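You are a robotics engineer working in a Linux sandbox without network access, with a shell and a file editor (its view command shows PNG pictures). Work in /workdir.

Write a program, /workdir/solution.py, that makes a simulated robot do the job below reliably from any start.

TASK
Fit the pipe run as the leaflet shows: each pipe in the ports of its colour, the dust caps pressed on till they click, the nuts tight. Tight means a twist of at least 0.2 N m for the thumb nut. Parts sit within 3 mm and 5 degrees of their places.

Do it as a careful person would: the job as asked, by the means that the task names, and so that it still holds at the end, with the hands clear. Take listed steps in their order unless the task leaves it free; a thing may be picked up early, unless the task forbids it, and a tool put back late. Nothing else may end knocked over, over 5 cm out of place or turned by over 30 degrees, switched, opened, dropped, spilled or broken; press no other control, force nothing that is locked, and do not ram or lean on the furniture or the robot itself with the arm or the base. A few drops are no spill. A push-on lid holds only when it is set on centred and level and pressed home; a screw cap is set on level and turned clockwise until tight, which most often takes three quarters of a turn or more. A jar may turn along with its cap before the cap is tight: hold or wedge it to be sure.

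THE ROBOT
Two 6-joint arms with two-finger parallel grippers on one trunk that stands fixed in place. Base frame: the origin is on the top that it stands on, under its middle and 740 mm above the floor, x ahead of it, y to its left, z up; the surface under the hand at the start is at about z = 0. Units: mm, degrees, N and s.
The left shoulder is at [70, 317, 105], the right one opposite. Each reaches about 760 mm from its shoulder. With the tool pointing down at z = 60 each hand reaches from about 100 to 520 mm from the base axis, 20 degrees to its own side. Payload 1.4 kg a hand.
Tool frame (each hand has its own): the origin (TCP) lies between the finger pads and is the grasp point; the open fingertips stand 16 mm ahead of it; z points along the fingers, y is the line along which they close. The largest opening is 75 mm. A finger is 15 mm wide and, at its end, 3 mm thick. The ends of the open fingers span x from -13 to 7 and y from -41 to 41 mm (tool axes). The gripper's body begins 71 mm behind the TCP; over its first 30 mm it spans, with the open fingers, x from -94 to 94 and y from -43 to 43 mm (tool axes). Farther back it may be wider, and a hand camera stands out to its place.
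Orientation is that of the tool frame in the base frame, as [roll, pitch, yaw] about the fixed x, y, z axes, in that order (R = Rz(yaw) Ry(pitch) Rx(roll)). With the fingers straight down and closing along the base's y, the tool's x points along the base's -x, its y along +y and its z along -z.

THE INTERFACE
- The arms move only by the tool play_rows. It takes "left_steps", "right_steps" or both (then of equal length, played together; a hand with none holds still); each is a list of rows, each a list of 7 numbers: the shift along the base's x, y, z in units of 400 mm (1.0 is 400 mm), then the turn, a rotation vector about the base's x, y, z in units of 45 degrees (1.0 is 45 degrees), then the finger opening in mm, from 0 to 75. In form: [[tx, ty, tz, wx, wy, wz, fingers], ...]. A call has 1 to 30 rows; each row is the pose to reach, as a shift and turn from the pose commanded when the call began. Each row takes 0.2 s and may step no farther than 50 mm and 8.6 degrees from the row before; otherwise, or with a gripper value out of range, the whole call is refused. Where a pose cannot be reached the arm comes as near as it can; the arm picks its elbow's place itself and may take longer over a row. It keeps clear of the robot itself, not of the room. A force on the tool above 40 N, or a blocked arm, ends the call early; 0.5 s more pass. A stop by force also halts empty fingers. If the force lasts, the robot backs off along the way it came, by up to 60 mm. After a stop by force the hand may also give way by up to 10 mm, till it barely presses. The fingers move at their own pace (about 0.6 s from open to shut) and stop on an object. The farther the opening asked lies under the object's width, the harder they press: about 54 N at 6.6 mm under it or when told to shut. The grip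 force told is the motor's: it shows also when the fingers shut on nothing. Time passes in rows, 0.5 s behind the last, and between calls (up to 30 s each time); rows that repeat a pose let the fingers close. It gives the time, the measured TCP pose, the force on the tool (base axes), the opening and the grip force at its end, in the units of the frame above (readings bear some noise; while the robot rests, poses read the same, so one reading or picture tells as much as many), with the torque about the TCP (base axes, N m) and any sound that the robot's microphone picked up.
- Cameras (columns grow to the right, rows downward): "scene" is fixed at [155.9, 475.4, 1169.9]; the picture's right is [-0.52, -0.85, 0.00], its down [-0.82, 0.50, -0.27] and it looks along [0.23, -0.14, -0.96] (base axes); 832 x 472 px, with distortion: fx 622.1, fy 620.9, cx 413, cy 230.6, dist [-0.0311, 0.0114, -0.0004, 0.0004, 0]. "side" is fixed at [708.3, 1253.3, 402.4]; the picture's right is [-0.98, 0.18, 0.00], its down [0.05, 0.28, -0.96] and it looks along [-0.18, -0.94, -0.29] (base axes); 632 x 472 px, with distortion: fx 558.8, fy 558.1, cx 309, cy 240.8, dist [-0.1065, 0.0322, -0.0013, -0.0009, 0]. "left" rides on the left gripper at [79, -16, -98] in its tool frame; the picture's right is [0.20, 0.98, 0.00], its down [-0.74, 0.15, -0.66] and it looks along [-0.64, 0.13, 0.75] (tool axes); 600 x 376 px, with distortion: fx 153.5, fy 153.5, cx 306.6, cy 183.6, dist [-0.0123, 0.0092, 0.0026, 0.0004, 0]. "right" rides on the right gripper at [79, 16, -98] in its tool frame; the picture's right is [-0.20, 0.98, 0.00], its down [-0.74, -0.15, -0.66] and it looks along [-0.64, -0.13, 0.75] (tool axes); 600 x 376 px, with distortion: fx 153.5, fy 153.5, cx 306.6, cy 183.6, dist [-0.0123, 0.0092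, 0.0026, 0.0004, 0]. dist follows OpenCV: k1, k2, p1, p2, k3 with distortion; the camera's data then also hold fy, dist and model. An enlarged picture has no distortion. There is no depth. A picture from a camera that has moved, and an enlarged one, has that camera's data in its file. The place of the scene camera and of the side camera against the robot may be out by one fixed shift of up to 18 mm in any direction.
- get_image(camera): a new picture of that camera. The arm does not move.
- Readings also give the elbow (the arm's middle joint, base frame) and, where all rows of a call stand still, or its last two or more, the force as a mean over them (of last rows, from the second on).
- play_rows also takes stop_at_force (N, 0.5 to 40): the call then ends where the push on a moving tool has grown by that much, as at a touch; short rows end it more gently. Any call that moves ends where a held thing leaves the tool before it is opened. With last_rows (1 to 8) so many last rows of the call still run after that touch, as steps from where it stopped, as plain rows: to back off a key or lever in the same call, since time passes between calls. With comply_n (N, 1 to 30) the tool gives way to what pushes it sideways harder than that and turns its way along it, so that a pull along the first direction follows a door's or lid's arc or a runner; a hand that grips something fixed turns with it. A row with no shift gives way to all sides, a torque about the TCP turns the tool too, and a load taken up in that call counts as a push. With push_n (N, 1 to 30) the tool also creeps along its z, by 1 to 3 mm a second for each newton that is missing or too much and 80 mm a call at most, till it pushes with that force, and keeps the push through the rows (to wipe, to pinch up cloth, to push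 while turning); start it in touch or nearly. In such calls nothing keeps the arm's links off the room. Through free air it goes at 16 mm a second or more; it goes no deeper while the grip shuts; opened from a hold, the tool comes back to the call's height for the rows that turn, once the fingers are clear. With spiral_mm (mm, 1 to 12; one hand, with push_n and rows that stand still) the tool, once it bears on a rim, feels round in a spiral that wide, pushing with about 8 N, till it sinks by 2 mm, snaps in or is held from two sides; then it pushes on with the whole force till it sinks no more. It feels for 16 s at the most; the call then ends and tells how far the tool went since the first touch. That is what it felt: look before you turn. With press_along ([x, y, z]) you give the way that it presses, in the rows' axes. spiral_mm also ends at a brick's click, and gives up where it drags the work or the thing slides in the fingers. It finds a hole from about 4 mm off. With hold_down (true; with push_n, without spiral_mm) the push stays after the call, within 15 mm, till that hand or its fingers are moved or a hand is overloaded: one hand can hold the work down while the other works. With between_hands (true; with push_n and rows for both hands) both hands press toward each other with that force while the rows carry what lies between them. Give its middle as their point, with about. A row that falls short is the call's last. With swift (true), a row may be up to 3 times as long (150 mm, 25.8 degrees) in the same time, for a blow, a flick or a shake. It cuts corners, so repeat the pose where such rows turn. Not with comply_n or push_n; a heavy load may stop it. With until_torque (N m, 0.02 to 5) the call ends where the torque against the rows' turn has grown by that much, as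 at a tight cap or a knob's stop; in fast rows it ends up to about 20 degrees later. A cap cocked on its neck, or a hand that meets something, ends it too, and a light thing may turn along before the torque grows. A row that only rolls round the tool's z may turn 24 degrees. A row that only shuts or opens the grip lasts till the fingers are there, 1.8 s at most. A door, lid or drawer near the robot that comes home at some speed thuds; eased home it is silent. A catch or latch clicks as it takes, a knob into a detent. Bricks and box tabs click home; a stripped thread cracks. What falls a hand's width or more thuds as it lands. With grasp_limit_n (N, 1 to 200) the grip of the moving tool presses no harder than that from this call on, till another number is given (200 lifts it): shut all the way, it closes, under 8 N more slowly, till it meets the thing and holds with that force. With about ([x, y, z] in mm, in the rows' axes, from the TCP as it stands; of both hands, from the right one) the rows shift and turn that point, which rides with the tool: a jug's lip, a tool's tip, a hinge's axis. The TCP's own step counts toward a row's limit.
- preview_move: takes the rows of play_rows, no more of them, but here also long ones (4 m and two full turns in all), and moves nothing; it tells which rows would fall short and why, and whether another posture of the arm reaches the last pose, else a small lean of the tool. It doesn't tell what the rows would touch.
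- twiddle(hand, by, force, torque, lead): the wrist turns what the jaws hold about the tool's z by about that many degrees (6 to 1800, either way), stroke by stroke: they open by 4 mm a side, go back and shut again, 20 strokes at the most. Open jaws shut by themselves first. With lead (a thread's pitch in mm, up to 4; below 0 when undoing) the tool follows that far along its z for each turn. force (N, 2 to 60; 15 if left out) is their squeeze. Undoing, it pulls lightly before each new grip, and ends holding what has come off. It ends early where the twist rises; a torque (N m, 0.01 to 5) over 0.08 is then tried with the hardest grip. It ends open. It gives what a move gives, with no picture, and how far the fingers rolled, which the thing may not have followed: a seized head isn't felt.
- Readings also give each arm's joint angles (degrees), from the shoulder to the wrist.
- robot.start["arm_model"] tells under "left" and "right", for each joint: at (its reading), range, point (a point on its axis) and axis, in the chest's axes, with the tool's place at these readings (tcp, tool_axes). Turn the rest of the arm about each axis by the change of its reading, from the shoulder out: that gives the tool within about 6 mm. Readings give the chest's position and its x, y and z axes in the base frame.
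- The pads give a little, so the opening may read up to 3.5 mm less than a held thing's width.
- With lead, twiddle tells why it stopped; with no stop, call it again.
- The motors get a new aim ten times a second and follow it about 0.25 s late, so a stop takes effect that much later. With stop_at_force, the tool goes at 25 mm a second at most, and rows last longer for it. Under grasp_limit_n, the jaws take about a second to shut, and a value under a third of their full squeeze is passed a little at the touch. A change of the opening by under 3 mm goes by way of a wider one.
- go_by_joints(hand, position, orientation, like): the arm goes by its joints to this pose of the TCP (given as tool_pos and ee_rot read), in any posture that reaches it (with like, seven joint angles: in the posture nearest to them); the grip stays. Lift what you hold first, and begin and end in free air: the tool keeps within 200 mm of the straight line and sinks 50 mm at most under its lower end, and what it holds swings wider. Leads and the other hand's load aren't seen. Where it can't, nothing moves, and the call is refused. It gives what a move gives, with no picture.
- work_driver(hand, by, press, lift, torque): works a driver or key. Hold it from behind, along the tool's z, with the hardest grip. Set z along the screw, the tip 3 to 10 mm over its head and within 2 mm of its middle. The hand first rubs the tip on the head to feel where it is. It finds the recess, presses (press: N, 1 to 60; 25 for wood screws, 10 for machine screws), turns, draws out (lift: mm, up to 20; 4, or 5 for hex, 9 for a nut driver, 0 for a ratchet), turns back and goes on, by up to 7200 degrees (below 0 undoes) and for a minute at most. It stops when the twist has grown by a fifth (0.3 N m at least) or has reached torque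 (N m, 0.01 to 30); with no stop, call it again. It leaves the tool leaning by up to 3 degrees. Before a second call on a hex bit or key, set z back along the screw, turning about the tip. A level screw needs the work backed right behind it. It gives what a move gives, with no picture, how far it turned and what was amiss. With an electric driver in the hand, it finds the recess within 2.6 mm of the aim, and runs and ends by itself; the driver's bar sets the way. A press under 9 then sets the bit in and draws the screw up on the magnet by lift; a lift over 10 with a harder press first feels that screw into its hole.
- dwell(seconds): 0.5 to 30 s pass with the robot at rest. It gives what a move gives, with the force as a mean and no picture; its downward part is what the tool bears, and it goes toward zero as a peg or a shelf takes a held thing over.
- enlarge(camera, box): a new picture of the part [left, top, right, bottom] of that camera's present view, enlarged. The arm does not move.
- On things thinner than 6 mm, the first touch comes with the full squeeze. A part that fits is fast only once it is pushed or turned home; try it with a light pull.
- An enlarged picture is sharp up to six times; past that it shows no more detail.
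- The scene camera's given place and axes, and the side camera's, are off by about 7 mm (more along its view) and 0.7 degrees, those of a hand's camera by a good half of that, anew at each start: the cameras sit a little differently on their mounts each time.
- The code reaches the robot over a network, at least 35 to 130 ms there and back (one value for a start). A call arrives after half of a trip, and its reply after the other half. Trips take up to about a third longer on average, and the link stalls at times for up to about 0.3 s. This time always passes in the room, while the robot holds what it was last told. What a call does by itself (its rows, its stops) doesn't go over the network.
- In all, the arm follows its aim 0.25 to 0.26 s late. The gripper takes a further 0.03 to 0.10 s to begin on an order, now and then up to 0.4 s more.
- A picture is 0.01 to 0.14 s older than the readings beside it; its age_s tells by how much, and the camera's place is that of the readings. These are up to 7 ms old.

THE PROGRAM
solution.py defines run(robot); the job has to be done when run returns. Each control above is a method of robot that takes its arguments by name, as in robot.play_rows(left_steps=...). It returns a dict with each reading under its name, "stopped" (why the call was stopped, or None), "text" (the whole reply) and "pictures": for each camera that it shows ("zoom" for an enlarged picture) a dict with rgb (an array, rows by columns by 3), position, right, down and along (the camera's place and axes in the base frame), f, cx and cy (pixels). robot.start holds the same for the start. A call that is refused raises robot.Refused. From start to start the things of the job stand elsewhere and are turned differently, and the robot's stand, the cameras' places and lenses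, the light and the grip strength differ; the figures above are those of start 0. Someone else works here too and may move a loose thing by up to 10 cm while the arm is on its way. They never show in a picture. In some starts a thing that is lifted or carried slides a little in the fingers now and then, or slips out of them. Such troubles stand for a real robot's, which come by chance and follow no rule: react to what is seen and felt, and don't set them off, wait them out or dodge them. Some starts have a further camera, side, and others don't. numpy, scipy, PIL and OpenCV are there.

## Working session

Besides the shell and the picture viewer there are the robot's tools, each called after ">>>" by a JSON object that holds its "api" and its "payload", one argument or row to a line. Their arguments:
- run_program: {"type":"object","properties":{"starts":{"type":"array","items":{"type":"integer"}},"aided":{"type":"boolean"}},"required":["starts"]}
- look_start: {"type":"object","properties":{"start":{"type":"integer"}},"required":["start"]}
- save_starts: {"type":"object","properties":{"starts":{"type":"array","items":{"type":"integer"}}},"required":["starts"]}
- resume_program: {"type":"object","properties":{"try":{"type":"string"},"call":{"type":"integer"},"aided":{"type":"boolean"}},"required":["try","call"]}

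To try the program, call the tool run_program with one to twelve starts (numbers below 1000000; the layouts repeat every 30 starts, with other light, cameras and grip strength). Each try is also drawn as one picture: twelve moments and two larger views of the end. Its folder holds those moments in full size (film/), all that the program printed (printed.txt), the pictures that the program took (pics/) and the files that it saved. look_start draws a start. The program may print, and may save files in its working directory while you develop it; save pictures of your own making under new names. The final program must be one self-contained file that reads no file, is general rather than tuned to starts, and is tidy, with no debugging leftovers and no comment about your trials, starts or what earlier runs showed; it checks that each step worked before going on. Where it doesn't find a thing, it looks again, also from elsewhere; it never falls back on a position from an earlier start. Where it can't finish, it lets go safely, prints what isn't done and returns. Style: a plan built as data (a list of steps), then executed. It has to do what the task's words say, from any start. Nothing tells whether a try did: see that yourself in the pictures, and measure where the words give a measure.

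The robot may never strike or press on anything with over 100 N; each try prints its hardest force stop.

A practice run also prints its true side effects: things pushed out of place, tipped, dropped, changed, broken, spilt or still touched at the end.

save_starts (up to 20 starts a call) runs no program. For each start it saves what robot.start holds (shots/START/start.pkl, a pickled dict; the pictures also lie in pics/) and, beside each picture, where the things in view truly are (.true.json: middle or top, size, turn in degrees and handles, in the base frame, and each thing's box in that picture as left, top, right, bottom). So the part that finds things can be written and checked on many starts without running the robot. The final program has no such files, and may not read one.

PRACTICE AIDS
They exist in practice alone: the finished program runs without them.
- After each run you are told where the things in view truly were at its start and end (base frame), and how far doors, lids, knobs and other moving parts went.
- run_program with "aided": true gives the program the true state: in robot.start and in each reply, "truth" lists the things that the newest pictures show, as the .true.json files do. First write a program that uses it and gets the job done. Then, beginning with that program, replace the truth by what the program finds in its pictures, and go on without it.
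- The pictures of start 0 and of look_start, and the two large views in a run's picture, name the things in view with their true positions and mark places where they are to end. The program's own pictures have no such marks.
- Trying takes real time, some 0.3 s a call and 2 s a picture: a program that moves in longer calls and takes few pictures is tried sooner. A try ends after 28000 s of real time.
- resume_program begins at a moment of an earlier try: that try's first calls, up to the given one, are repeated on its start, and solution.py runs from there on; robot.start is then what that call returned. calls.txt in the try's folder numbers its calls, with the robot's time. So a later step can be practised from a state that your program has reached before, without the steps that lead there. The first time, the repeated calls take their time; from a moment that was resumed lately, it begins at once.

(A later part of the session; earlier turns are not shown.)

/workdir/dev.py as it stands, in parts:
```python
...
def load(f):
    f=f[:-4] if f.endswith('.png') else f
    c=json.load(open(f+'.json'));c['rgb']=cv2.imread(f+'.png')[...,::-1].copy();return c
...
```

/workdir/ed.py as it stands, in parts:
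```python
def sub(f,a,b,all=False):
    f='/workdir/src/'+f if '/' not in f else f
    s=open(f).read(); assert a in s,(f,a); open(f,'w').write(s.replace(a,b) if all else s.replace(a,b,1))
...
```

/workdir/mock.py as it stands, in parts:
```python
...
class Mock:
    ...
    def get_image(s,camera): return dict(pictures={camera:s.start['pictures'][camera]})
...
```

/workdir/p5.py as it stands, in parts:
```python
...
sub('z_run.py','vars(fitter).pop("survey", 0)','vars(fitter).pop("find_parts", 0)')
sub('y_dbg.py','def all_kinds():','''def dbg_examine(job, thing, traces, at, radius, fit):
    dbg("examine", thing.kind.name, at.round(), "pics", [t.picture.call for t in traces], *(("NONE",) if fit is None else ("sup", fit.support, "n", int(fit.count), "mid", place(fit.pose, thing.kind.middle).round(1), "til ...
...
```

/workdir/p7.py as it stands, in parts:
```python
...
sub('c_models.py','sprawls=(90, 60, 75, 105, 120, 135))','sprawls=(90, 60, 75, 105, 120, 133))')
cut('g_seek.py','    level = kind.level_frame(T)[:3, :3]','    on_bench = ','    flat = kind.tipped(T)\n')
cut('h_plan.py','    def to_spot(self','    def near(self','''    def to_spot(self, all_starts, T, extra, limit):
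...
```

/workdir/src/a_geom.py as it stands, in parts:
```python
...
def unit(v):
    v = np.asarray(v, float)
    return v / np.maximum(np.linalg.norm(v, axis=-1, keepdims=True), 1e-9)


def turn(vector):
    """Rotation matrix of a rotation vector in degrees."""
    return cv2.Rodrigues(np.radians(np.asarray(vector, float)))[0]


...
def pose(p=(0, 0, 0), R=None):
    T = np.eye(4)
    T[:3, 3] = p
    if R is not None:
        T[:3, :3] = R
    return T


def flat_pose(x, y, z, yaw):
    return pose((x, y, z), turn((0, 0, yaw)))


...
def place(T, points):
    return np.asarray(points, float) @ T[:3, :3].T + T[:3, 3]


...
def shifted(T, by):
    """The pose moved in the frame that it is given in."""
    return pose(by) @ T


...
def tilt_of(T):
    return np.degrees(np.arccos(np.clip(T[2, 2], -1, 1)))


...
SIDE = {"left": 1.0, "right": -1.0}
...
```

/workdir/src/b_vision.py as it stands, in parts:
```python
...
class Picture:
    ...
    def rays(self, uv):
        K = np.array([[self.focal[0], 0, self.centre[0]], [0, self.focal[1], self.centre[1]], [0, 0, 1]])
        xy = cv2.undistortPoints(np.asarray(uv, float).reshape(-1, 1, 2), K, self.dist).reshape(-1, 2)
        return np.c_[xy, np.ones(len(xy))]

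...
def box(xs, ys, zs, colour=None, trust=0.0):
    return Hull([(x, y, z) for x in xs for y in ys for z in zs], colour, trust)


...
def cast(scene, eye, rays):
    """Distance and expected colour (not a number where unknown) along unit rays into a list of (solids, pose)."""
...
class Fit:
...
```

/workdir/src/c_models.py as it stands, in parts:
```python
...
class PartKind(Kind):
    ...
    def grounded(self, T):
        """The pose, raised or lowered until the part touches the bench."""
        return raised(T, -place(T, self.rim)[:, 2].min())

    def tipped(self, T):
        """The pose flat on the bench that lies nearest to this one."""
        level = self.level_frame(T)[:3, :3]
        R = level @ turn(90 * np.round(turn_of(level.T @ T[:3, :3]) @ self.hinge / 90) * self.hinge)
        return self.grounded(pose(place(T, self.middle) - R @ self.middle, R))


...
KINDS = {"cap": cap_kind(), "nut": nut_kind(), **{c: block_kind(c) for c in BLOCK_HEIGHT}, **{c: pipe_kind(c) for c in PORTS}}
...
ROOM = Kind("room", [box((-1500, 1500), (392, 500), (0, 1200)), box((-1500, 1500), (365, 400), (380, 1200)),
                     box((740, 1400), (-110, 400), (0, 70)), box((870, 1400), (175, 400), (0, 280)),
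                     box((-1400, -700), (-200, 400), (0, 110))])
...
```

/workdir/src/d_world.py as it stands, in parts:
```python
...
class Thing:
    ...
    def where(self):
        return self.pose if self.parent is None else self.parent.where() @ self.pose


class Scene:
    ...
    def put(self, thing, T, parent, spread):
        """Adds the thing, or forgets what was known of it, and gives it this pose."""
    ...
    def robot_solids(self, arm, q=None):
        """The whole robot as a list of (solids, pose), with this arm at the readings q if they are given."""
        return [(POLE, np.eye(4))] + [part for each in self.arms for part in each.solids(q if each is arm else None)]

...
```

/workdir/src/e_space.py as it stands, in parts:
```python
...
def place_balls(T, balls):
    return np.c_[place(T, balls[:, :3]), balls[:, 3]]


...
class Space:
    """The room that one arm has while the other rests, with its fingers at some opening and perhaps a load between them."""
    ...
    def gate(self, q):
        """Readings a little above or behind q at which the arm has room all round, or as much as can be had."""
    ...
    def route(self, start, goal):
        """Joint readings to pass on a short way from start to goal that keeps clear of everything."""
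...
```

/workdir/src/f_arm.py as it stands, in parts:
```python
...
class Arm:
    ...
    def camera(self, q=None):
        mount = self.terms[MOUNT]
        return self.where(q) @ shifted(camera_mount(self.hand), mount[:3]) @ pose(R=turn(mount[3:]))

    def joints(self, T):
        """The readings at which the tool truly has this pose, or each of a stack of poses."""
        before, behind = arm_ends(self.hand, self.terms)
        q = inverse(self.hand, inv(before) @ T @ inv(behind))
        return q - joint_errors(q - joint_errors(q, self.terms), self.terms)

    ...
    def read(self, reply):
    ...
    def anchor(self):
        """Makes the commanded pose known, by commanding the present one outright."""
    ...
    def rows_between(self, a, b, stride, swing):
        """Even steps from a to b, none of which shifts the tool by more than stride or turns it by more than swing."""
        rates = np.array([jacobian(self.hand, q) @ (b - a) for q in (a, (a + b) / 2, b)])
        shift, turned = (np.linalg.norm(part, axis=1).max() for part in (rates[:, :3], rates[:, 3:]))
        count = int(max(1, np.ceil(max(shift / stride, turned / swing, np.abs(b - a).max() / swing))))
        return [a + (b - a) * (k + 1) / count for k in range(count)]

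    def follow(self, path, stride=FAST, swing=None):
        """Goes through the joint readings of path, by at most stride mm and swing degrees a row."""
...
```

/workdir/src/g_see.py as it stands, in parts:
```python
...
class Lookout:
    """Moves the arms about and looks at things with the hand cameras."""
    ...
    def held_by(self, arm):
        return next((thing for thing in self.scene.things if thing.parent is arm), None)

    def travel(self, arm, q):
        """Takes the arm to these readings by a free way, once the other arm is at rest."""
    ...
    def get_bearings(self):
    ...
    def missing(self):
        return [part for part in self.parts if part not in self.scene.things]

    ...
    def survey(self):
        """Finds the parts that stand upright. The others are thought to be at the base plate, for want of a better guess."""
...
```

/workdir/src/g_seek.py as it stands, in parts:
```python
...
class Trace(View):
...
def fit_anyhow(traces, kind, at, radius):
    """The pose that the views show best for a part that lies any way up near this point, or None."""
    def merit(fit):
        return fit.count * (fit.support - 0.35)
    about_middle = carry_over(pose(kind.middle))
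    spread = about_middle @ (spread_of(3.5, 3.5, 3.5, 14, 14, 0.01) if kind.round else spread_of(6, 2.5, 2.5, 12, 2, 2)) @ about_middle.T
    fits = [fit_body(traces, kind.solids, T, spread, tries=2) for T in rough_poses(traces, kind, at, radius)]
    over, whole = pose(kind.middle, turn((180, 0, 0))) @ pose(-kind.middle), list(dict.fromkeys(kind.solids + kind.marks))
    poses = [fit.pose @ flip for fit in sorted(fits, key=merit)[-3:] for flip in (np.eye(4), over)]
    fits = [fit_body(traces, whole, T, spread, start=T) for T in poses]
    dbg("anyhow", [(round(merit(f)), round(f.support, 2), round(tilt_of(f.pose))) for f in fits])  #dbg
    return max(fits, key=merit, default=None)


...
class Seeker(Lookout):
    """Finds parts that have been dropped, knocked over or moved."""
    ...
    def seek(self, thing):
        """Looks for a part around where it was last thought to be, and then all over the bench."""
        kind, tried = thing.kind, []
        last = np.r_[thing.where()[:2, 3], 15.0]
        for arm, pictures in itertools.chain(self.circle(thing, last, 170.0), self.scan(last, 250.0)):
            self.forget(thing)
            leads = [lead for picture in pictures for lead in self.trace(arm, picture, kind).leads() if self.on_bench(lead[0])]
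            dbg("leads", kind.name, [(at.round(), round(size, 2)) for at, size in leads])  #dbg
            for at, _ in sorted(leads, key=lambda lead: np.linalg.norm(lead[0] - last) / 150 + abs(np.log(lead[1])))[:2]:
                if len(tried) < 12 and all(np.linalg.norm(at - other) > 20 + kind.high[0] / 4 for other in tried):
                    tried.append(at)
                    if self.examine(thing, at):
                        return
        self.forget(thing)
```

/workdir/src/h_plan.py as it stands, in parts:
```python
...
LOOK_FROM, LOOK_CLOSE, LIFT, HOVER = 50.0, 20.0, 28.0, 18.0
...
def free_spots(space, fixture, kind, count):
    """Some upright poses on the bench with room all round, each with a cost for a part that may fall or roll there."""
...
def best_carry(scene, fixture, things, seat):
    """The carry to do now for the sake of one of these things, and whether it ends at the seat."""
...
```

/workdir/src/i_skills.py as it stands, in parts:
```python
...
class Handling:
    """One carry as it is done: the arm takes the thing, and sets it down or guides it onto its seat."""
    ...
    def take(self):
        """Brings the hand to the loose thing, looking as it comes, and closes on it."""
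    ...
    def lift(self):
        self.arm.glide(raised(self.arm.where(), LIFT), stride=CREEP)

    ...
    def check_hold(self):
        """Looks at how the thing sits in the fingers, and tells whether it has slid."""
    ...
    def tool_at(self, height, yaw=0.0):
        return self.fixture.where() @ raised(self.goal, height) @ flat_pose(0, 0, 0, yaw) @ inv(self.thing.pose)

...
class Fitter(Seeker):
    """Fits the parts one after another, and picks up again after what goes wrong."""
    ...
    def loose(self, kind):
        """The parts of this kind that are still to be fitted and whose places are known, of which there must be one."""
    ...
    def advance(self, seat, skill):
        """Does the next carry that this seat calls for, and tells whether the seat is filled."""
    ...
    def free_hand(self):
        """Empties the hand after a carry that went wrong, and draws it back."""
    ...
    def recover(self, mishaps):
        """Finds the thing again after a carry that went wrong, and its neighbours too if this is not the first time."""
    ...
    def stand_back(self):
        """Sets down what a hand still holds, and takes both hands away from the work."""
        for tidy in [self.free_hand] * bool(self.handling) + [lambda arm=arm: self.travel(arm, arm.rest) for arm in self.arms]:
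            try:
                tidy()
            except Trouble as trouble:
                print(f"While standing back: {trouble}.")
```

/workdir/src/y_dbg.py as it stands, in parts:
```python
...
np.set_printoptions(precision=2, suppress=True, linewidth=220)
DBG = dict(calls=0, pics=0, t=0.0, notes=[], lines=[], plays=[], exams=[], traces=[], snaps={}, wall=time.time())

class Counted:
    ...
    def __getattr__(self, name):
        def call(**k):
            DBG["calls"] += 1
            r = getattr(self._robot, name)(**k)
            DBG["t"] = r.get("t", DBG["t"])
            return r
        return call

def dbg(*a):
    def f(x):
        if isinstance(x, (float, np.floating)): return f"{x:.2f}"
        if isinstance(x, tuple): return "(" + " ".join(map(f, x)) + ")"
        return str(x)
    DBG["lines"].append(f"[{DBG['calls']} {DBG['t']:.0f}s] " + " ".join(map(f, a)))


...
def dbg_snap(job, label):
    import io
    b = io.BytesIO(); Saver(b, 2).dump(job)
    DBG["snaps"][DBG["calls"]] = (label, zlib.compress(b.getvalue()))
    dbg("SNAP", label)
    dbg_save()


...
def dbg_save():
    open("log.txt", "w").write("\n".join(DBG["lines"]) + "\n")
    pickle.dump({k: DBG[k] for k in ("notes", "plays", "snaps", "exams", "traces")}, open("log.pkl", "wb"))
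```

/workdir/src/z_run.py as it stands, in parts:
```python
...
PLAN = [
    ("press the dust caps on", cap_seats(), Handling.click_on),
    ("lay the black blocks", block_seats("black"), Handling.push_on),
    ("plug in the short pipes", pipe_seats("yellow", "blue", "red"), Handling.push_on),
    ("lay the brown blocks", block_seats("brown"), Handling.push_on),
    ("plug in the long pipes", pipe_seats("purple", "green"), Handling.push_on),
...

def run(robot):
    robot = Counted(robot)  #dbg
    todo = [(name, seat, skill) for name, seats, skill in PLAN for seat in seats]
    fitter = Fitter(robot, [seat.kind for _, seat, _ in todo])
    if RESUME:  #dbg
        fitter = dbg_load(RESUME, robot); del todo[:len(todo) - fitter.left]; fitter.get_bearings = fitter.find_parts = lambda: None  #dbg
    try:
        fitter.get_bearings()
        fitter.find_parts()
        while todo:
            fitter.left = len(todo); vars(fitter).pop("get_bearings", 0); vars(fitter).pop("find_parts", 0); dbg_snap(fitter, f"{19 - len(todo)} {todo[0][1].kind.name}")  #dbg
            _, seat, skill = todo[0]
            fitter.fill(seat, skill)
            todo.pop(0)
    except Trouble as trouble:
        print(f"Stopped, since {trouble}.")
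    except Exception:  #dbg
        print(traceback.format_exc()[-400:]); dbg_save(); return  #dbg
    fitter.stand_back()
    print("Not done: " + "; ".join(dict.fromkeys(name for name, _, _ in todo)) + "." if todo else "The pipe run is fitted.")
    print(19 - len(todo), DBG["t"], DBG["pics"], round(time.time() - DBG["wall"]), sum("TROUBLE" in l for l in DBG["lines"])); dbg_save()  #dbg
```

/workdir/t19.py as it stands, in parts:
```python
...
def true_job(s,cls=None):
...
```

```bash
cd /workdir && cat build.py mock.py t21.py dev.py view.py mv.py ed.py && sed -n 1,60p t19.py
```

```text
import sys,glob,pickle,base64
# python3 build.py [tail.py|final] [rundir call]: library + tail -> solution.py ; with rundir+call embeds that snapshot as RESUME
a=sys.argv[1:];final=a[:1]==['final']
files=sorted(glob.glob('/workdir/src/[a-%s]_*.py'%('x' if final else 'y')))
src=''.join(open(f).read() for f in files)
if not final:
    if len(a)>2:
        S=pickle.load(open(f'/workdir/runs/{a[1]}/log.pkl','rb'))['snaps'][int(a[2])];print(S[0])
        src+=f"\nRESUME = base64.b64decode({base64.b64encode(S[1])!r})\nDBG['calls'] = {int(a[2])}\n"
    else: src+="\nRESUME = None\n"
src+=open(a[0] if a and not final else '/workdir/src/z_run.py').read()
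if final: src=''.join(l for l in src.splitlines(True) if '#dbg' not in l)
open('/workdir/solution.py','w').write(src);compile(src,'solution.py','exec');print(len(src.splitlines()),'lines')
# kinematic stand-in for the robot: checks row limits, no physics, blank pictures
from dev import *
class Mock:
    class Refused(Exception): pass
    def __init__(s,start):
        s.start=pickle.load(open(f'/workdir/shots/{start}/start.pkl','rb'));s.t=0;s.n=0
        s.q={h:joints_of(h,s.start[h+'_joint angles']) for h in SIDE};s.cmd={h:forward(h,s.q[h]) for h in SIDE};s.w={h:75 for h in SIDE}
    def reply(s):
        r=dict(t=s.t,stopped=None,text='');s.n+=1
        for h in SIDE:
            T=forward(h,s.q[h]);q=s.q[h];k=-SIDE[h]
            r.update({h+'_tool_pos':T[:3,3].round(1),h+'_ee_rot':Rotation.from_matrix(T[:3,:3]).as_euler('xyz',degrees=True).round(1),h+'_joint angles':np.round([k*q[0],q[1],0,q[2],q[3],90-k*q[4],-k*q[5]],1),h+'_grip_width':s.w[h],h+'_grasp_force':0,h+'_force':[0,0,0],h+'_moment':[0,0,0]})
        return r
    def go(s,h,T):
        s.cmd[h]=T;c=inverse(h,T);s.q[h]=np.clip(s.q[h],c-friction_lag(c,.9),c-friction_lag(c,-.9))
    def go_by_joints(s,hand,position,orientation):
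        s.go(hand,pose(position,Rotation.from_euler('xyz',orientation,degrees=True).as_matrix()));return s.reply()
    def play_rows(s,left_steps=None,right_steps=None,**k):
        for h,rows in (('left',left_steps),('right',right_steps)):
            if rows is None: continue
            assert 1<=len(rows)<=30;O=s.cmd[h]
            for r in rows:
                T=pose(O[:3,3]+np.array(r[:3])*400,turn(np.array(r[3:6])*45)@O[:3,:3]);d=nudge_of(inv(s.cmd[h])@T)
                assert np.linalg.norm(d[:3])<=50 and np.linalg.norm(d[3:])<=8.6,d
                s.go(h,T);s.w[h]=r[6];s.t+=.2
        s.t+=.6;return s.reply()
    def get_image(s,camera): return dict(pictures={camera:s.start['pictures'][camera]})
    def enlarge(s,camera,box): return dict(pictures={'zoom':s.start['pictures'][camera]})
if __name__=='__main__':
    ns={};exec(open('/workdir/solution.py').read(),ns);os.makedirs('/tmp/mock',exist_ok=True);os.chdir('/tmp/mock')
    for st in sys.argv[1:]:
        m=Mock(int(st));ns['run'](m);print(st,m.t,m.n)
# dry run of the skills with the kinematic mock and vision switched off
from t19 import *
exec(open('src/z_run.py').read())
real_fit=fit_body
fit_body=lambda v,s,g,*a,**k: Fit(g,np.eye(6),1.,50.)
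import t19,dev;dev.fit_body=fit_body
for s in map(int,sys.argv[1:]):
    job=true_job(s,Fitter);m=job.arms[0].robot._robot
    for a in job.arms: m.q[a.hand]=a.q.copy();a.anchor()
    Lookout.correct=lambda *a,**k:True;Seeker.seek=lambda *a:None
    Arm.twist=lambda a:0.7*(a.grip==0);Handling.catch_thread=(lambda old:lambda h,a:old(h,a)&False)(Handling.catch_thread)
    pr=m.play_rows
    def play_rows(**k):
        r=pr(**k)
        for h in SIDE:
            w=job.handling.width if job.handling else 0
            if r[h+"_grip_width"]<w: r[h+"_grip_width"]=w-1;r[h+"_grasp_force"]=50
        r['text']='heard: snap';return r
    m.play_rows=play_rows;os.chdir('/tmp');t0=time.time()
    try:
      for _,seats,skill in PLAN:
        for seat in seats:
            if any(p.kind is seat.kind and p.parent is None for p in job.parts): m.cur=seat.kind;job.fill(seat,skill)
    except Exception: print(traceback.format_exc()[-900:])
    open('/tmp/dry.txt','w').write('\n'.join(DBG['lines']));print(s,m.t,m.n,time.time()-t0,[l[:150] for l in DBG['lines'] if 'TROUBLE' in l or 'RIM' in l][:5]);DBG['lines'].clear();os.chdir('/workdir')
import pickle,sys,json,glob,time,os
for f in sorted(glob.glob('/workdir/src/[a-y]_*.py')): exec(compile(open(f).read(),f,'exec'))
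from mont import mont
np.set_printoptions(precision=2,suppress=True,linewidth=200)
def load(f):
    f=f[:-4] if f.endswith('.png') else f
    c=json.load(open(f+'.json'));c['rgb']=cv2.imread(f+'.png')[...,::-1].copy();return c
def draw(p,camera,solids,T,others=(),scale=2,im=None,col=(255,0,255),spacing=5):
    if im is None: im=cv2.resize(p.rgb[...,::-1],None,fx=scale,fy=scale,interpolation=cv2.INTER_CUBIC)
    e=Edges(View(p,camera,list(others)),solids,T,spacing)
    if len(e.points):
      for u,v in p.pixels(place(inv(camera)@T,e.points)): cv2.circle(im,(int(((u+.5)*scale-.5)*16),int(((v+.5)*scale-.5)*16)),12,col,-1,cv2.LINE_AA,4)
    return im
def plot(series,w=300,h=260,title='',line=True):
    im=np.full((h,w,3),255,np.uint8);X=np.concatenate([s[0] for s in series]);Y=np.concatenate([s[1] for s in series])
    x0,x1,y0,y1=X.min(),X.max()+1e-9,Y.min(),Y.max()+1e-9
    for (x,y),c in zip(series,[(200,0,0),(0,140,255),(0,150,0),(0,0,220),(150,0,150),(0,0,0)]):
        P=np.c_[10+(np.array(x)-x0)/(x1-x0)*(w-20),h-25-(np.array(y)-y0)/(y1-y0)*(h-45)].astype(np.int32)
        if line: cv2.polylines(im,[P],False,c,1,cv2.LINE_AA)
        for p in P: cv2.circle(im,tuple(map(int,p)),2,c,-1)
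    cv2.putText(im,f'{title} x {x0:.2f}..{x1:.2f} y {y0:.2f}..{y1:.2f}',(3,h-6),0,.4,(0,0,0),1,cv2.LINE_AA);return im
def LOG(s,run='008'):
    L=pickle.load(open(f'/workdir/runs/{run}_start{s}/log.pkl','rb'))
    for l in L:
        for d in l['pics']: d['rgb']=cv2.imdecode(d['rgb'],1)
    return L
from truth import truth
def true_things(s):
    out=[]
    for t in truth(s):
        n=t['name'].split();c=t['centre'];yaw=t['yaw']+(90 if t['size'][1]>t['size'][0]+5 else 0)
        if 'pipe' in n: out.append((n[0],flat_pose(c[0],c[1],t['foot_top_z'][0]+pipe_height(n[0]),yaw),t['tilt']))
        else: out.append((n[0] if 'block' in n else n[1],flat_pose(c[0],c[1],0,yaw),t['tilt']))
    return out
def true_base(s):
    G=[T for n,T,_ in true_things(s) if n=='green'][0]
    return G@flat_pose(-35.5,-390,-G[2,3],-90)
# python3 view.py rundir [filter words...] : overlays of logged fits -> v/a.png ; options c=cols s=scale n=from:to raw
from dev import *
def run_log(r): return pickle.load(open(f'/workdir/runs/{r}/log.pkl','rb'))
def run_pic(r,call):
    F=sorted(glob.glob(f'/workdir/runs/{r}/pics/*_zoom.png'),key=lambda f:int(os.path.basename(f).split('_')[0]))
    C=[int(l.split()[0]) for l in open(f'/workdir/runs/{r}/calls.txt') if 'enlarge' in l]
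    return Picture(load(F[C.index(call)-len(C)]))
def overlay(r,n,k=0,raw=False,scale=1):
    p=run_pic(r,n['pics'][k]);K=all_kinds();solids=gripper_solids(n['width']) if n['kind']=='fingers' else K[n['kind']].solids
    others=[(K[a].solids,T) for a,T in n['others'] if a!='room']+([] if n['kind']=='fingers' else [(gripper_solids(n['width']),n['tool'])])
    if raw: return cv2.resize(p.rgb[...,::-1],None,fx=scale,fy=scale,interpolation=cv2.INTER_CUBIC)
    return draw(p,n['camera'],solids,n['pose'],others,scale,col=(255,0,255) if n['seen'] else (255,255,0),spacing=7)
if __name__=='__main__':
    r=sys.argv[1];o=dict(a.split('=') for a in sys.argv[2:] if '=' in a);w=[a for a in sys.argv[2:] if '=' not in a and a!='raw']
    lo,hi=map(int,o.get('n','0:99999').split(':'))
    N=[n for n in run_log(r)['notes'] if lo<=n['call']<=hi and all(any(y in n['tag']+' '+n['kind']+(' ok' if n['seen'] else ' NO') for y in x.split('|')) for x in w)][:int(o.get('m',24))]
    sc=float(o.get('s',0.6));ims=[];lab=[]
    for n in N:
        for k in range(len(n['pics'])):
            ims.append(overlay(r,n,k,'raw' in sys.argv,max(1,sc)));lab.append(f"{n['pics'][k]} {n['kind']} {n['support']:.2f}")
    mont(ims,'/workdir/v/a.png',int(o.get('c',4)),min(sc,1),lab);print(len(ims))
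# python3 mv.py cols scale [raw] run:call ... : overlays for listed (run, picture call) pairs -> v/a.png
from view import *
c,sc=int(sys.argv[1]),float(sys.argv[2]);ims=[];lab=[]
for a in sys.argv[3:]:
    if a=='raw': continue
    r,calls=a.split(':');N=run_log(r)['notes']
    for call in map(int,calls.split(',')):
        n=[n for n in N if call in n['pics']]
        if n: ims.append(overlay(r,n[-1],n[-1]['pics'].index(call),'raw' in sys.argv,max(1,sc)));lab.append(f"{r[9:]}:{call} {n[-1]['support']:.2f}")
        else: ims.append(cv2.resize(run_pic(r,call).rgb[...,::-1],None,fx=max(1,sc),fy=max(1,sc)));lab.append(f"{r[9:]}:{call}")
mont(ims,'/workdir/v/a.png',c,min(sc,1),lab)
def sub(f,a,b,all=False):
    f='/workdir/src/'+f if '/' not in f else f
    s=open(f).read(); assert a in s,(f,a); open(f,'w').write(s.replace(a,b) if all else s.replace(a,b,1))
def cut(f,a,b,new):
    "replace from the start of a up to (not including) b"
    f='/workdir/src/'+f if '/' not in f else f
    s=open(f).read(); i=s.index(a); j=s.index(b,i+1) if b else len(s); open(f,'w').write(s[:i]+new+s[j:])
# offline: plan all steps on true layouts
from dev import *
from mock import Mock
def true_job(s,cls=None):
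    job=(cls or Lookout)(Counted(Mock(s)),[]);sc=job.scene
    sc.put(job.fixture,true_base(s),None,spread_of(1,1,1,.1,.1,.1))
    sc.put(Thing(ROOM,np.eye(4)),np.eye(4),job.fixture,np.zeros((6,6)));sc.put(job.tray,TRAY_PLACE,job.fixture,np.zeros((6,6)));sc.put(job.leaflet,shifted(LEAFLET_PLACE,(0,-8,0)),job.fixture,np.zeros((6,6)))
    for a in job.arms:
        a.q=a.rest=np.r_[a.q[0],HOME[1:]]
    for a in job.arms:
        sp=Space(sc,a,OPEN);a.q=a.rest=max([np.r_[o*SIDE[a.hand],p] for p in REST_POSTURES for o in (90,60,120)],key=sp.gap)
    for n,T,tilt in true_things(s):
        t=Thing(KINDS[n],T);job.parts.append(t);sc.put(t,T,None,spread_of(1,1,1,.1,.1,.1))
    return job
if __name__=='__main__':
  exec(open('src/z_run.py').read())
  for s in map(int,sys.argv[1:]):
    job=true_job(s);out=[];t0=time.time()
    for seat in [seat for _,seats,_ in PLAN for seat in seats]:
        L=[p for p in job.parts if p.kind is seat.kind and p.parent is None];txt=seat.kind.name[:3]+':'
        if not L and seat.kind is KINDS['cap']:
            t=Thing(seat.kind,cap0);job.parts.append(t);job.scene.put(t,cap0,None,spread_of(1,1,1,.1,.1,.1));L=[t]
        if not L: continue
        if seat.kind is KINDS['cap']: cap0=L[0].pose
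        th=L[0]
        try:
            for i in range(6):
                c,final=best_carry(job.scene,job.fixture,L,seat);th=c.thing;txt+=f'[{th.kind.name[:3]}]'*(th.kind is not seat.kind)+'R'*(c.grips is not th.kind.grips)+f'~{tilt_of(c.goal):.0f}~'*int(tilt_of(c.goal)>1)
                d=turn_of(c.grip[:3,:3]@TOOL_DOWN);txt+='!'*FOOT_BERTHS.index(float([l for l in DBG['lines'] if 'plan' in l][-1].split(' direct')[0].split()[-1]))+f"{c.arm.hand[0]}{c.cost:.0f}"+(f"({d[0]:.0f},{d[1]:.0f})" if np.abs(d).max()>12 else '')+('' if final else '>')
                th.pose=c.goal if tilt_of(c.goal)<1 else th.kind.grounded(th.kind.level_frame(c.goal)@pose(R=turn(th.kind.hinge*90*np.round(turn_of((inv(th.kind.level_frame(c.goal))@c.goal)[:3,:3])@th.kind.hinge/90))))
                if final: break
            if seat.kind is KINDS['nut']: txt+="s"+"/".join(f"{best_stroke(Space(job.scene,a,40,(th,)),th.kind,raised(c.goal,3.5))[1]:.0f}" for a in job.arms)
        except Trouble as e: txt+='FAIL'
        th.pose,th.parent=seat.pose,job.fixture;out.append(txt)
    print(s,f'{time.time()-t0:.0f}s',' '.join(out),flush=True)
```

```bash
cd /workdir && (OMP_NUM_THREADS=1 timeout 550 python3 t21.py 13 3 > /tmp/a.txt 2>&1 &) ; OMP_NUM_THREADS=1 timeout 550 python3 t19.py 0 4 6 16 > /tmp/b.txt 2>&1; sleep 5; cat /tmp/a.txt /tmp/b.txt
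```

```text
13 1559.200000000163 694 28.7310631275177 []
3 1540.2000000001601 702 39.990397930145264 []
0 48s dus:R!l18(0,36)>l10(0,-40) dus:R!l18(0,36)>l3 dus:R!l18(0,36)>l7(0,-20) dus:R!l18(0,36)>l3 bla:l8(0,-28) bla:l8>l4(0,-16) yel:l13(23,-32) blu:l9(48,-8)>l4 red:l10(0,-32) bro:l7(0,-32) bro:l6(0,-16) pur:l10(64,-7)>l3 gre:l12(72,-14)>l3 cre:l9(0,-28) cre:l15(0,28) thu:l7(0,-24)s51/0 thu:l5(0,-16)s74/0 thu:l6(0,-16)s74/0 thu:l6(0,-20)s195/0
4 43s dus:[yel]l6>r8(0,-24) dus:r4 dus:r6(0,-12) dus:r3 bla:r5(0,-20) bla:r4 yel:l4 blu:l3 red:l3 bro:r5(0,-20) bro:r4(0,-12) pur:l2 gre:l2 cre:r6(0,-20) cre:r5 thu:l5(0,-12)s95/68 thu:r5(0,-12)s58/124 thu:r12(0,28)>r4(0,-12)s195/129 thu:!r14(0,20)s90/195
6 39s dus:r2>l3 dus:r5 dus:r11(0,-40) dus:r5 bla:l4 bla:r8(0,-28) yel:l4 blu:l7 red:l4 bro:l10(0,-44) bro:r7(0,-32) pur:l2 gre:l2 cre:l9(0,-32) cre:r8(0,-32) thu:l4s195/32 thu:r7(0,-24)s154/52 thu:r10(0,-32)s195/45 thu:l9(0,-44)s195/76
16 33s dus:r11(0,-40) dus:r4 dus:r11(0,-32) dus:r3 bla:l4 bla:r6(0,-20) yel:l9 blu:l3 red:l4 bro:r8(0,28) bro:r6(0,-24) pur:l2 gre:l2 cre:r9(0,-40) cre:r7(0,-24) thu:l6(0,-12)s195/42 thu:r6(0,-20)s95/65 thu:l15(0,40)s195/60 thu:r10s195/118
```

```bash
cd /workdir && cat > t45.py <<'EOF'
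# smoke test of the finder on rendered pictures
from t19 import *
import sys
s=int(sys.argv[1]);job=true_job(s,Fitter);m=job.arms[0].robot._robot
for a in job.arms: m.q[a.hand]=a.q.copy();a.anchor()
TRUE={t:t.where() for t in job.scene.things if t.kind is not ROOM}
def enlarge(camera,box):
    arm=[a for a in job.arms if a.hand==camera][0];l=arm.lens;k=600/(box[2]-box[0])
    d=dict(f=l.focal[0]*k,cx=(l.centre[0]+.5-box[0])*k,cy=(l.centre[1]+.5-box[1])*k,position=[0,0,0],right=[1,0,0],down=[0,1,0],along=[0,0,1],rgb=np.zeros((376,600,3),np.uint8))
    p=Picture(d);C=arm.camera();rays=unit(p.rays(np.stack(np.meshgrid(np.arange(600),np.arange(376)),-1)))@C[:3,:3].T
    _,rgb=cast([(t.kind.solids,T) for t,T in TRUE.items()]+job.scene.robot_solids(arm),C[:3,3],rays)
    d['rgb']=cv2.GaussianBlur(np.nan_to_num(rgb,nan=120).reshape(376,600,3).clip(0,255).astype(np.uint8),(0,0),1);m.last=d['rgb']
    return dict(pictures={'zoom':d})
m.enlarge=enlarge;rng=np.random.default_rng(s)
for name in sys.argv[2:]:
    th=[p for p in job.parts if p.kind is KINDS[name]][0];k=th.kind
    spot=free_spots(Space(job.scene,job.arms[0],30,(th,)),job.fixture,k,10)[0][0]
    T=k.tipped(spot@pose(R=turn(90*k.hinge)));TRUE[th]=T;th.pose=shifted(spot,np.r_[rng.normal(0,40,2),0])
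    t0=time.time();DBG['lines'].clear();job.seek(th)
    print('\n'.join(l[:200] for l in DBG['lines']));print(name,th in job.scene.things,place(th.where(),k.middle)-place(T,k.middle),tilt_of(th.where()),time.time()-t0)
EOF
OMP_NUM_THREADS=1 timeout 550 python3 t45.py 2 cap red black nut 2>&1 | tail -50
```

```text
[5 9s] leads dust cap [(array([387., 367.,   9.]), np.float64(1.57))]
[7 11s] correct l tray pic [7] ok sup 0.77 n 96 moved [-0.3  0.2  0.3 -0.  -0.2  0.1] at [342.  94.   0.]
[14 21s] evidence 0.85
[14 21s] anyhow [(94, np.float64(0.57), 90), (126, np.float64(0.73), 90), (93, np.float64(0.57), 90), (126, np.float64(0.73), 90), (93, np.float64(0.57), 90), (125, np.float64(0.73), 90)]
[14 21s] examine dust cap [387. 367.   9.] pics [8, 10, 12, 14] sup 0.73 n 332 mid [387.7 367.7   8.8] tilt 90.16 yaw 74.60 flat True
cap True [-0. -0. -0.] 90.0 8.20102572441101
[17 30s] correct l base plate pic [17] ok sup 0.68 n 539 moved [ 0.1 -0.  -0.1 -0.  -0.   0. ] at [ 306. -221.   -0.]
[18 30s] correct l leaflet pic [18] ok sup 0.64 n 151 moved [ 0.1 -0.1  0.1  0.  -0.   0. ] at [ 480. -221.    5.]
[19 30s] leads red pipe [(array([375., 265.,  10.]), np.float64(0.26))]
[27 44s] evidence 0.84
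[27 44s] anyhow [(199, np.float64(0.67), 103), (284, np.float64(0.79), 90), (281, np.float64(0.79), 90), (199, np.float64(0.67), 104), (282, np.float64(0.79), 90), (198, np.float64(0.67), 104)]
[27 44s] examine red pipe [375. 265.  10.] pics [21, 23, 25, 27] sup 0.79 n 639 mid [446.5 279.    5.9] tilt 90.03 yaw 12.35 flat True
red True [-0.02 -0.06  0.  ] 90.0 7.765238523483276
[30 55s] leads black block [(array([ 147., -714.,    8.]), np.float64(1.56))]
[38 67s] evidence 0.97
[38 67s] anyhow [(-3, np.float64(0.34), 75), (-7, np.float64(0.33), 105), (152, np.float64(0.6), 90), (150, np.float64(0.6), 90), (152, np.float64(0.6), 90), (151, np.float64(0.6), 90)]
[38 67s] examine black block [ 147. -714.    8.] pics [32, 34, 36, 38] sup 0.60 n 606 mid [ 154.2 -716.3   10.9] tilt 89.68 yaw 121.48 flat True
black True [ 0.01 -0.02 -0.  ] 90.0 5.474237442016602
[40 70s] leads thumb nut [(array([ 214., -658.,    9.]), np.float64(1.35))]
[48 83s] evidence 0.86
[48 83s] anyhow [(-68, np.float64(0.16), 84), (-61, np.float64(0.19), 107), (174, np.float64(0.8), 90), (-3, np.float64(0.34), 90), (173, np.float64(0.8), 90), (-2, np.float64(0.34), 90)]
[48 83s] examine thumb nut [ 214. -658.    9.] pics [42, 44, 46, 48] sup 0.80 n 384 mid [ 215.7 -654.7   13. ] tilt 90.12 yaw -30.03 flat True
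nut True [ 0.   -0.01  0.  ] 90.0 7.1066248416900635
```

```bash
cd /workdir && for s in 1 9 14; do echo "== $s"; grep -n -i -E "STOPPED|TROUBLE|SLID" runs/013_start$s/log.txt | cut -c1-200 | head -8; done; grep -c SLID runs/014_start*/log.txt; cat truth.py; python3 -c "
import json,glob
f=sorted(glob.glob('shots/18/pics/*scene*.true.json'))[0]
d=json.load(open(f));print(type(d));print([t for t in (d if isinstance(d,list) else d['things']) if 'blue' in t['name'] or 'cap' in t['name']])"
```

```text
== 1
81:[89 124s] TROUBLE Trouble the base plate does not show where it should
314:[356 470s] hold across 1.89 sup 0.58 [-1.42 -0.23  1.29 -0.45  1.02  0.13] SLID
350:[391 509s] hold across 1.66 sup 0.65 [ 0.08 -0.12  0.81 -1.49  0.13 -0.26] SLID
353:[395 516s] hold across 1.51 sup 0.61 [-0.6   0.02  0.9  -1.53  0.64  0.18] SLID
396:[431 549s] hold across 2.06 sup 0.63 [-0.52 -0.14  0.38 -2.76  0.31  0.05] SLID
427:[458 577s] hold across 1.54 sup 0.63 [-0.13  0.08 -0.15  0.53  0.63  0.13] SLID
447:[475 594s] hold across 1.91 sup 0.65 [ 0.84  0.09 -0.88  1.95 -0.43 -0.22] SLID
494:[519 645s] TROUBLE Lost the red pipe slipped out
== 9
290:[349 470s] hold across 1.70 sup 0.61 [-0.4  -0.16  1.63 -0.75  1.15  0.21] SLID
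329:[387 519s] hold across 5.26 sup 0.59 [ 0.76 -0.39 -0.19  6.91 -1.13  0.2 ] SLID
346:[409 549s] hold across 1.53 sup 0.66 [ 0.46  0.06  1.28 -1.16  0.14 -0.22] SLID
349:[414 560s] hold across 2.36 sup 0.58 [-0.63 -0.18  0.59  0.69  1.28  0.11] SLID
409:[480 641s] hold across 1.66 sup 0.61 [-0.75 -0.13  0.97  1.08  0.91  0.  ] SLID
454:[522 696s] TROUBLE Lost the brown block is not where it was
554:[644 874s] hold across 4.70 sup 0.75 [ 0.35 -0.39  1.93  3.44 -0.75 -0.43] SLID
557:[647 879s] hold across 4.88 sup 0.58 [-1.38  0.89  0.4  -0.23  1.41  0.66] SLID
== 14
326:[358 469s] STOPPED stopped in row 7 (left hand): the held thing left the tool; the commanded pose is now the measured one [ 0.3 -0.6 -0.1] 0.00 t: 468.6
336:[359 469s] TROUBLE Trouble the left arm was stopped: stopped in row 7 (left hand): the held thing left the tool; the commanded pose is now the measured one
345:[373 494s] TROUBLE Trouble something is in the way of the fingers at the blue pipe
355:[388 521s] TROUBLE Trouble something is in the way of the fingers at the blue pipe
365:[403 547s] TROUBLE Trouble something is in the way of the fingers at the blue pipe
374:[418 571s] TROUBLE Trouble something is in the way of the fingers at the blue pipe
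383:[433 594s] TROUBLE Trouble something is in the way of the fingers at the blue pipe
392:[448 618s] TROUBLE Trouble something is in the way of the fingers at the blue pipe
runs/014_start0/log.txt:0
runs/014_start11/log.txt:8
runs/014_start13/log.txt:1
runs/014_start15/log.txt:1
runs/014_start16/log.txt:13
runs/014_start17/log.txt:1
runs/014_start19/log.txt:3
runs/014_start2/log.txt:4
runs/014_start3/log.txt:0
runs/014_start4/log.txt:5
runs/014_start6/log.txt:1
runs/014_start8/log.txt:5
import json,glob,numpy as np
def truth(s):
    out=[]
    for f in sorted(glob.glob(f'/workdir/shots/{s}/pics/*.true.json')):
        for t in json.load(open(f))['things']:
            if not any(t['name']==o['name'] and np.allclose(t['centre'],o['centre'],atol=2) for o in out): out.append(t)
    return out
<class 'dict'>
[{'name': 'blue banded pipe', 'centre': [311.0, -7.0, 16.0], 'size': [226.0, 12.0, 45.0], 'yaw': 180.0, 'tilt': 131, 'foot_top_z': [-4.0, 35.0], 'box': [365, 215, 460, 234]}, {'name': 'dust cap', 'centre': [168.0, -342.0, 9.0], 'size': [18.0, 18.0, 18.0], 'yaw': -163.0, 'tilt': 0, 'foot_top_z': [0.0, 18.0], 'box': [344, 276, 355, 290]}]
```

```bash
cd /workdir && python3 - <<'EOF'
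from ed import *
sub('y_dbg.py','''            DBG["t"] = r.get("t", DBG["t"])
''','''            DBG["t"] = r.get("t", DBG["t"])
            if name == "enlarge" and r.get("truth"): DBG["truth"][DBG["calls"]] = r["truth"]
''')
sub('y_dbg.py','snaps={}, wall','snaps={}, truth={}, wall')
sub('y_dbg.py','"exams", "traces")','"exams", "traces", "truth")')
sub('g_seek.py','[(round(merit(f)), round(f.support, 2), round(tilt_of(f.pose))) for f in fits]','" ".join(f"{merit(f):.0f}/{f.support:.2f}/{tilt_of(f.pose):.0f}" for f in fits)')
sub('g_seek.py','[(at.round(), round(size, 2)) for at, size in leads]','" ".join(f"{at[:2].round()}{size:.2f}" for at, size in leads)')
EOF
python3 - <<'EOF'
z=open('/workdir/src/z_run.py').read()
open('/workdir/e9.py','w').write(z[:z.index('def run(')]+'''
def drop_it(h, seat, rng):
    arm, job = h.arm, h.lookout
    h.rise = seat.rise
    h.lift(); h.check_hold()
    goal = arm.joints(h.tool_at(h.rise + HOVER))
    space = Space(job.scene, arm, arm.width, load=place_balls(h.thing.pose, h.kind.balls))
    out, into = space.gate(arm.q), space.gate(goal)
    way = [arm.q, out] + space.route(out, into)
    rows = [q for a, b in zip(way, way[1:]) for q in arm.rows_between(a, b, 20, 6)]
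    k = int(np.clip(rng.uniform(0.15, 1.05) * len(rows), 1, len(rows) - 1))
    arm.follow(rows[:k])
    arm.grip = h.width + 14
    arm.follow(rows[k:k + 3])
    dbg("DROPPED", h.kind.name, h.thing.where()[:3, 3].round(), k, len(rows))


def run(robot):
    robot = Counted(robot)
    rng = np.random.default_rng(int(abs(robot.start["left_tool_pos"][0] * 10) + abs(robot.start["right_tool_pos"][1] * 100)))
    todo = [(name, seat, skill) for name, seats, skill in PLAN for seat in seats]
    job = Fitter(robot, [seat.kind for _, seat, _ in todo])
    groups = [["cap"], ["nut"], ["black", "brown", "cream"], ["red", "yellow", "blue", "green", "purple"]]
    names = [rng.choice(groups[i]) for i in rng.permutation(4)]
    try:
        job.get_bearings(); job.survey(); dbg("MISSING", [p.kind.name for p in job.missing()])
        for p in job.missing():
            job.seek(p)
            if p.examined: names.insert(0, [n for n in KINDS if KINDS[n] is p.kind][0])
    except Exception:
        print(traceback.format_exc()[-400:]); dbg_save(); return
    res = []
    for n in names:
        seats = [s for _, s, _ in todo if s.kind is KINDS[n]]; seat = seats[rng.integers(len(seats))]
        thing, stage = None, "take"
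        dbg_snap(job, n)
        try:
            fallen = [p for p in job.loose(seat.kind) if p.examined and tilt_of(p.where()) > 30]
            if fallen: thing = fallen[0]
            else:
                for _ in range(3):
                    carry, final = best_carry(job.scene, job.fixture, job.loose(seat.kind), seat)
                    if final: break
                    job.advance(seat, None)
                thing = carry.thing
                job.handling = Handling(job, carry); job.handling.take(); drop_it(job.handling, seat, rng)
            for mishaps in (1, 3, 5):
                try:
                    stage = "seek"; job.recover(mishaps); robot.get_image(camera="scene"); dbg_snap(job, n + " sought")
                    if thing not in job.scene.things: stage = "NOT FOUND"; break
                    job.loose = lambda kind: [thing]
                    for k in range(5):
                        stage = f"carry{k}"
                        if thing not in job.scene.things: stage = "LOST AGAIN"; break
                        if best_carry(job.scene, job.fixture, [thing], seat)[1]: stage = f"ready{k}"; break
                        job.advance(seat, None)
                    break
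                except Trouble as t:
                    dbg("TROUBLE", stage, t); res.append(f"({stage}: {str(t)[:40]})"); stage = "FAILED"
                    if not job.handling: break
                    job.handling.arm.bad_postures.append(job.handling.arm.q)
                finally:
                    vars(job).pop("loose", 0)
        except Trouble as t:
            dbg("TROUBLE", stage, t); stage += " " + str(t)[:50]
        except Exception:
            print(traceback.format_exc()[-500:]); dbg(traceback.format_exc())
        try:
            if job.handling: job.free_hand()
        except Exception: job.handling = None
        res.append(f"{n}:{stage}@{DBG['t']:.0f}" + ("" if thing is None else f"{thing.where()[:2, 3].round()}t{tilt_of(thing.where()):.0f}")); dbg("RESULT", res[-1])
        if DBG["t"] > 1500: break
    job.stand_back(); print(" ".join(res)); dbg_save()
''')
EOF
python3 build.py e9.py && cat > t46.py <<'EOF'
# smoke test of e9 on the mock with vision off
from t19 import *
src=open('e9.py').read();exec(src)
import dev
job=true_job(2,Fitter);m=job.arms[0].robot._robot
for a in job.arms: m.q[a.hand]=a.q.copy();a.anchor()
fit_body=dev.fit_body=lambda v,s,g,*a,**k: Fit(g,np.eye(6),1.,50.)
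Lookout.correct=lambda *a,**k:True
def seek(j,t): j.scene.put(t,t.kind.tipped(flat_pose(*t.where()[:3,3],0)@pose(R=turn(90*t.kind.hinge))) if 0 else t.kind.grounded(flat_pose(300,330,0,20)),None,np.eye(6))
Seeker.seek=seek;Lookout.get_bearings=Lookout.survey=lambda j:None
pr=m.play_rows
def play_rows(**k):
    r=pr(**k)
    for h in SIDE:
        w=job.handling.width if job.handling else 0
        if r[h+"_grip_width"]<w: r[h+"_grip_width"]=w-1;r[h+"_grasp_force"]=50
    return r
m.play_rows=play_rows;Fitter=lambda *a:job;os.chdir('/tmp');run(m);print([l[:120] for l in DBG['lines'] if 'DROP' in l])
EOF
OMP_NUM_THREADS=1 timeout 500 python3 t46.py 2>&1 | tail
```

```text
2705 lines
    self.travel(other, other.rest)
    ~~~~~~~~~~~^^^^^^^^^^^^^^^^^^^
  File "/workdir/src/g_see.py", line 33, in travel
    self.travel(other, other.rest)
    ~~~~~~~~~~~^^^^^^^^^^^^^^^^^^^
  [Previous line repeated 992 more times]
  File "/workdir/src/g_see.py", line 32, in travel
    if other is not arm and np.abs(other.q - other.rest).max() > 3:
                            ~~~~~~~~~~~~~~~~~~~~~~~~~~~~~~~~^^
RecursionError: maximum recursion depth exceeded
```

```bash
cd /workdir && python3 - <<'EOF'
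from ed import *
sub('g_see.py','''                self.travel(other, other.rest)
        held = self.held_by(arm)''','''                self.go_round(other, other.rest)
        self.go_round(arm, q)

    def go_round(self, arm, q):
        held = self.held_by(arm)''')
EOF
OMP_NUM_THREADS=1 timeout 500 python3 t46.py 2>&1 | tail -30
```

```text
While standing back: no free way for the left arm.
While standing back: no free way for the left arm.
cap:ready0@30[300. 330.]t0 green:ready0@57[300. 330.]t0 (carry0: no free way for the left arm) (seek: no free way for the left arm) (seek: no free way for the left arm) brown:FAILED@98[300. 330.]t0 nut:take no free way for the left arm@102[ 432. -325.]t0
['[15 28s] DROPPED dust cap [ 429. -169.  115.] 32 41', '[30 56s] DROPPED green pipe [364.  -2. 176.] 10 24', '[45 79s] DROPPED brown block [ 276. -417.  101.] 4 21']
```

```bash
cd /workdir && python3 build.py e9.py
```

```text
2708 lines
```

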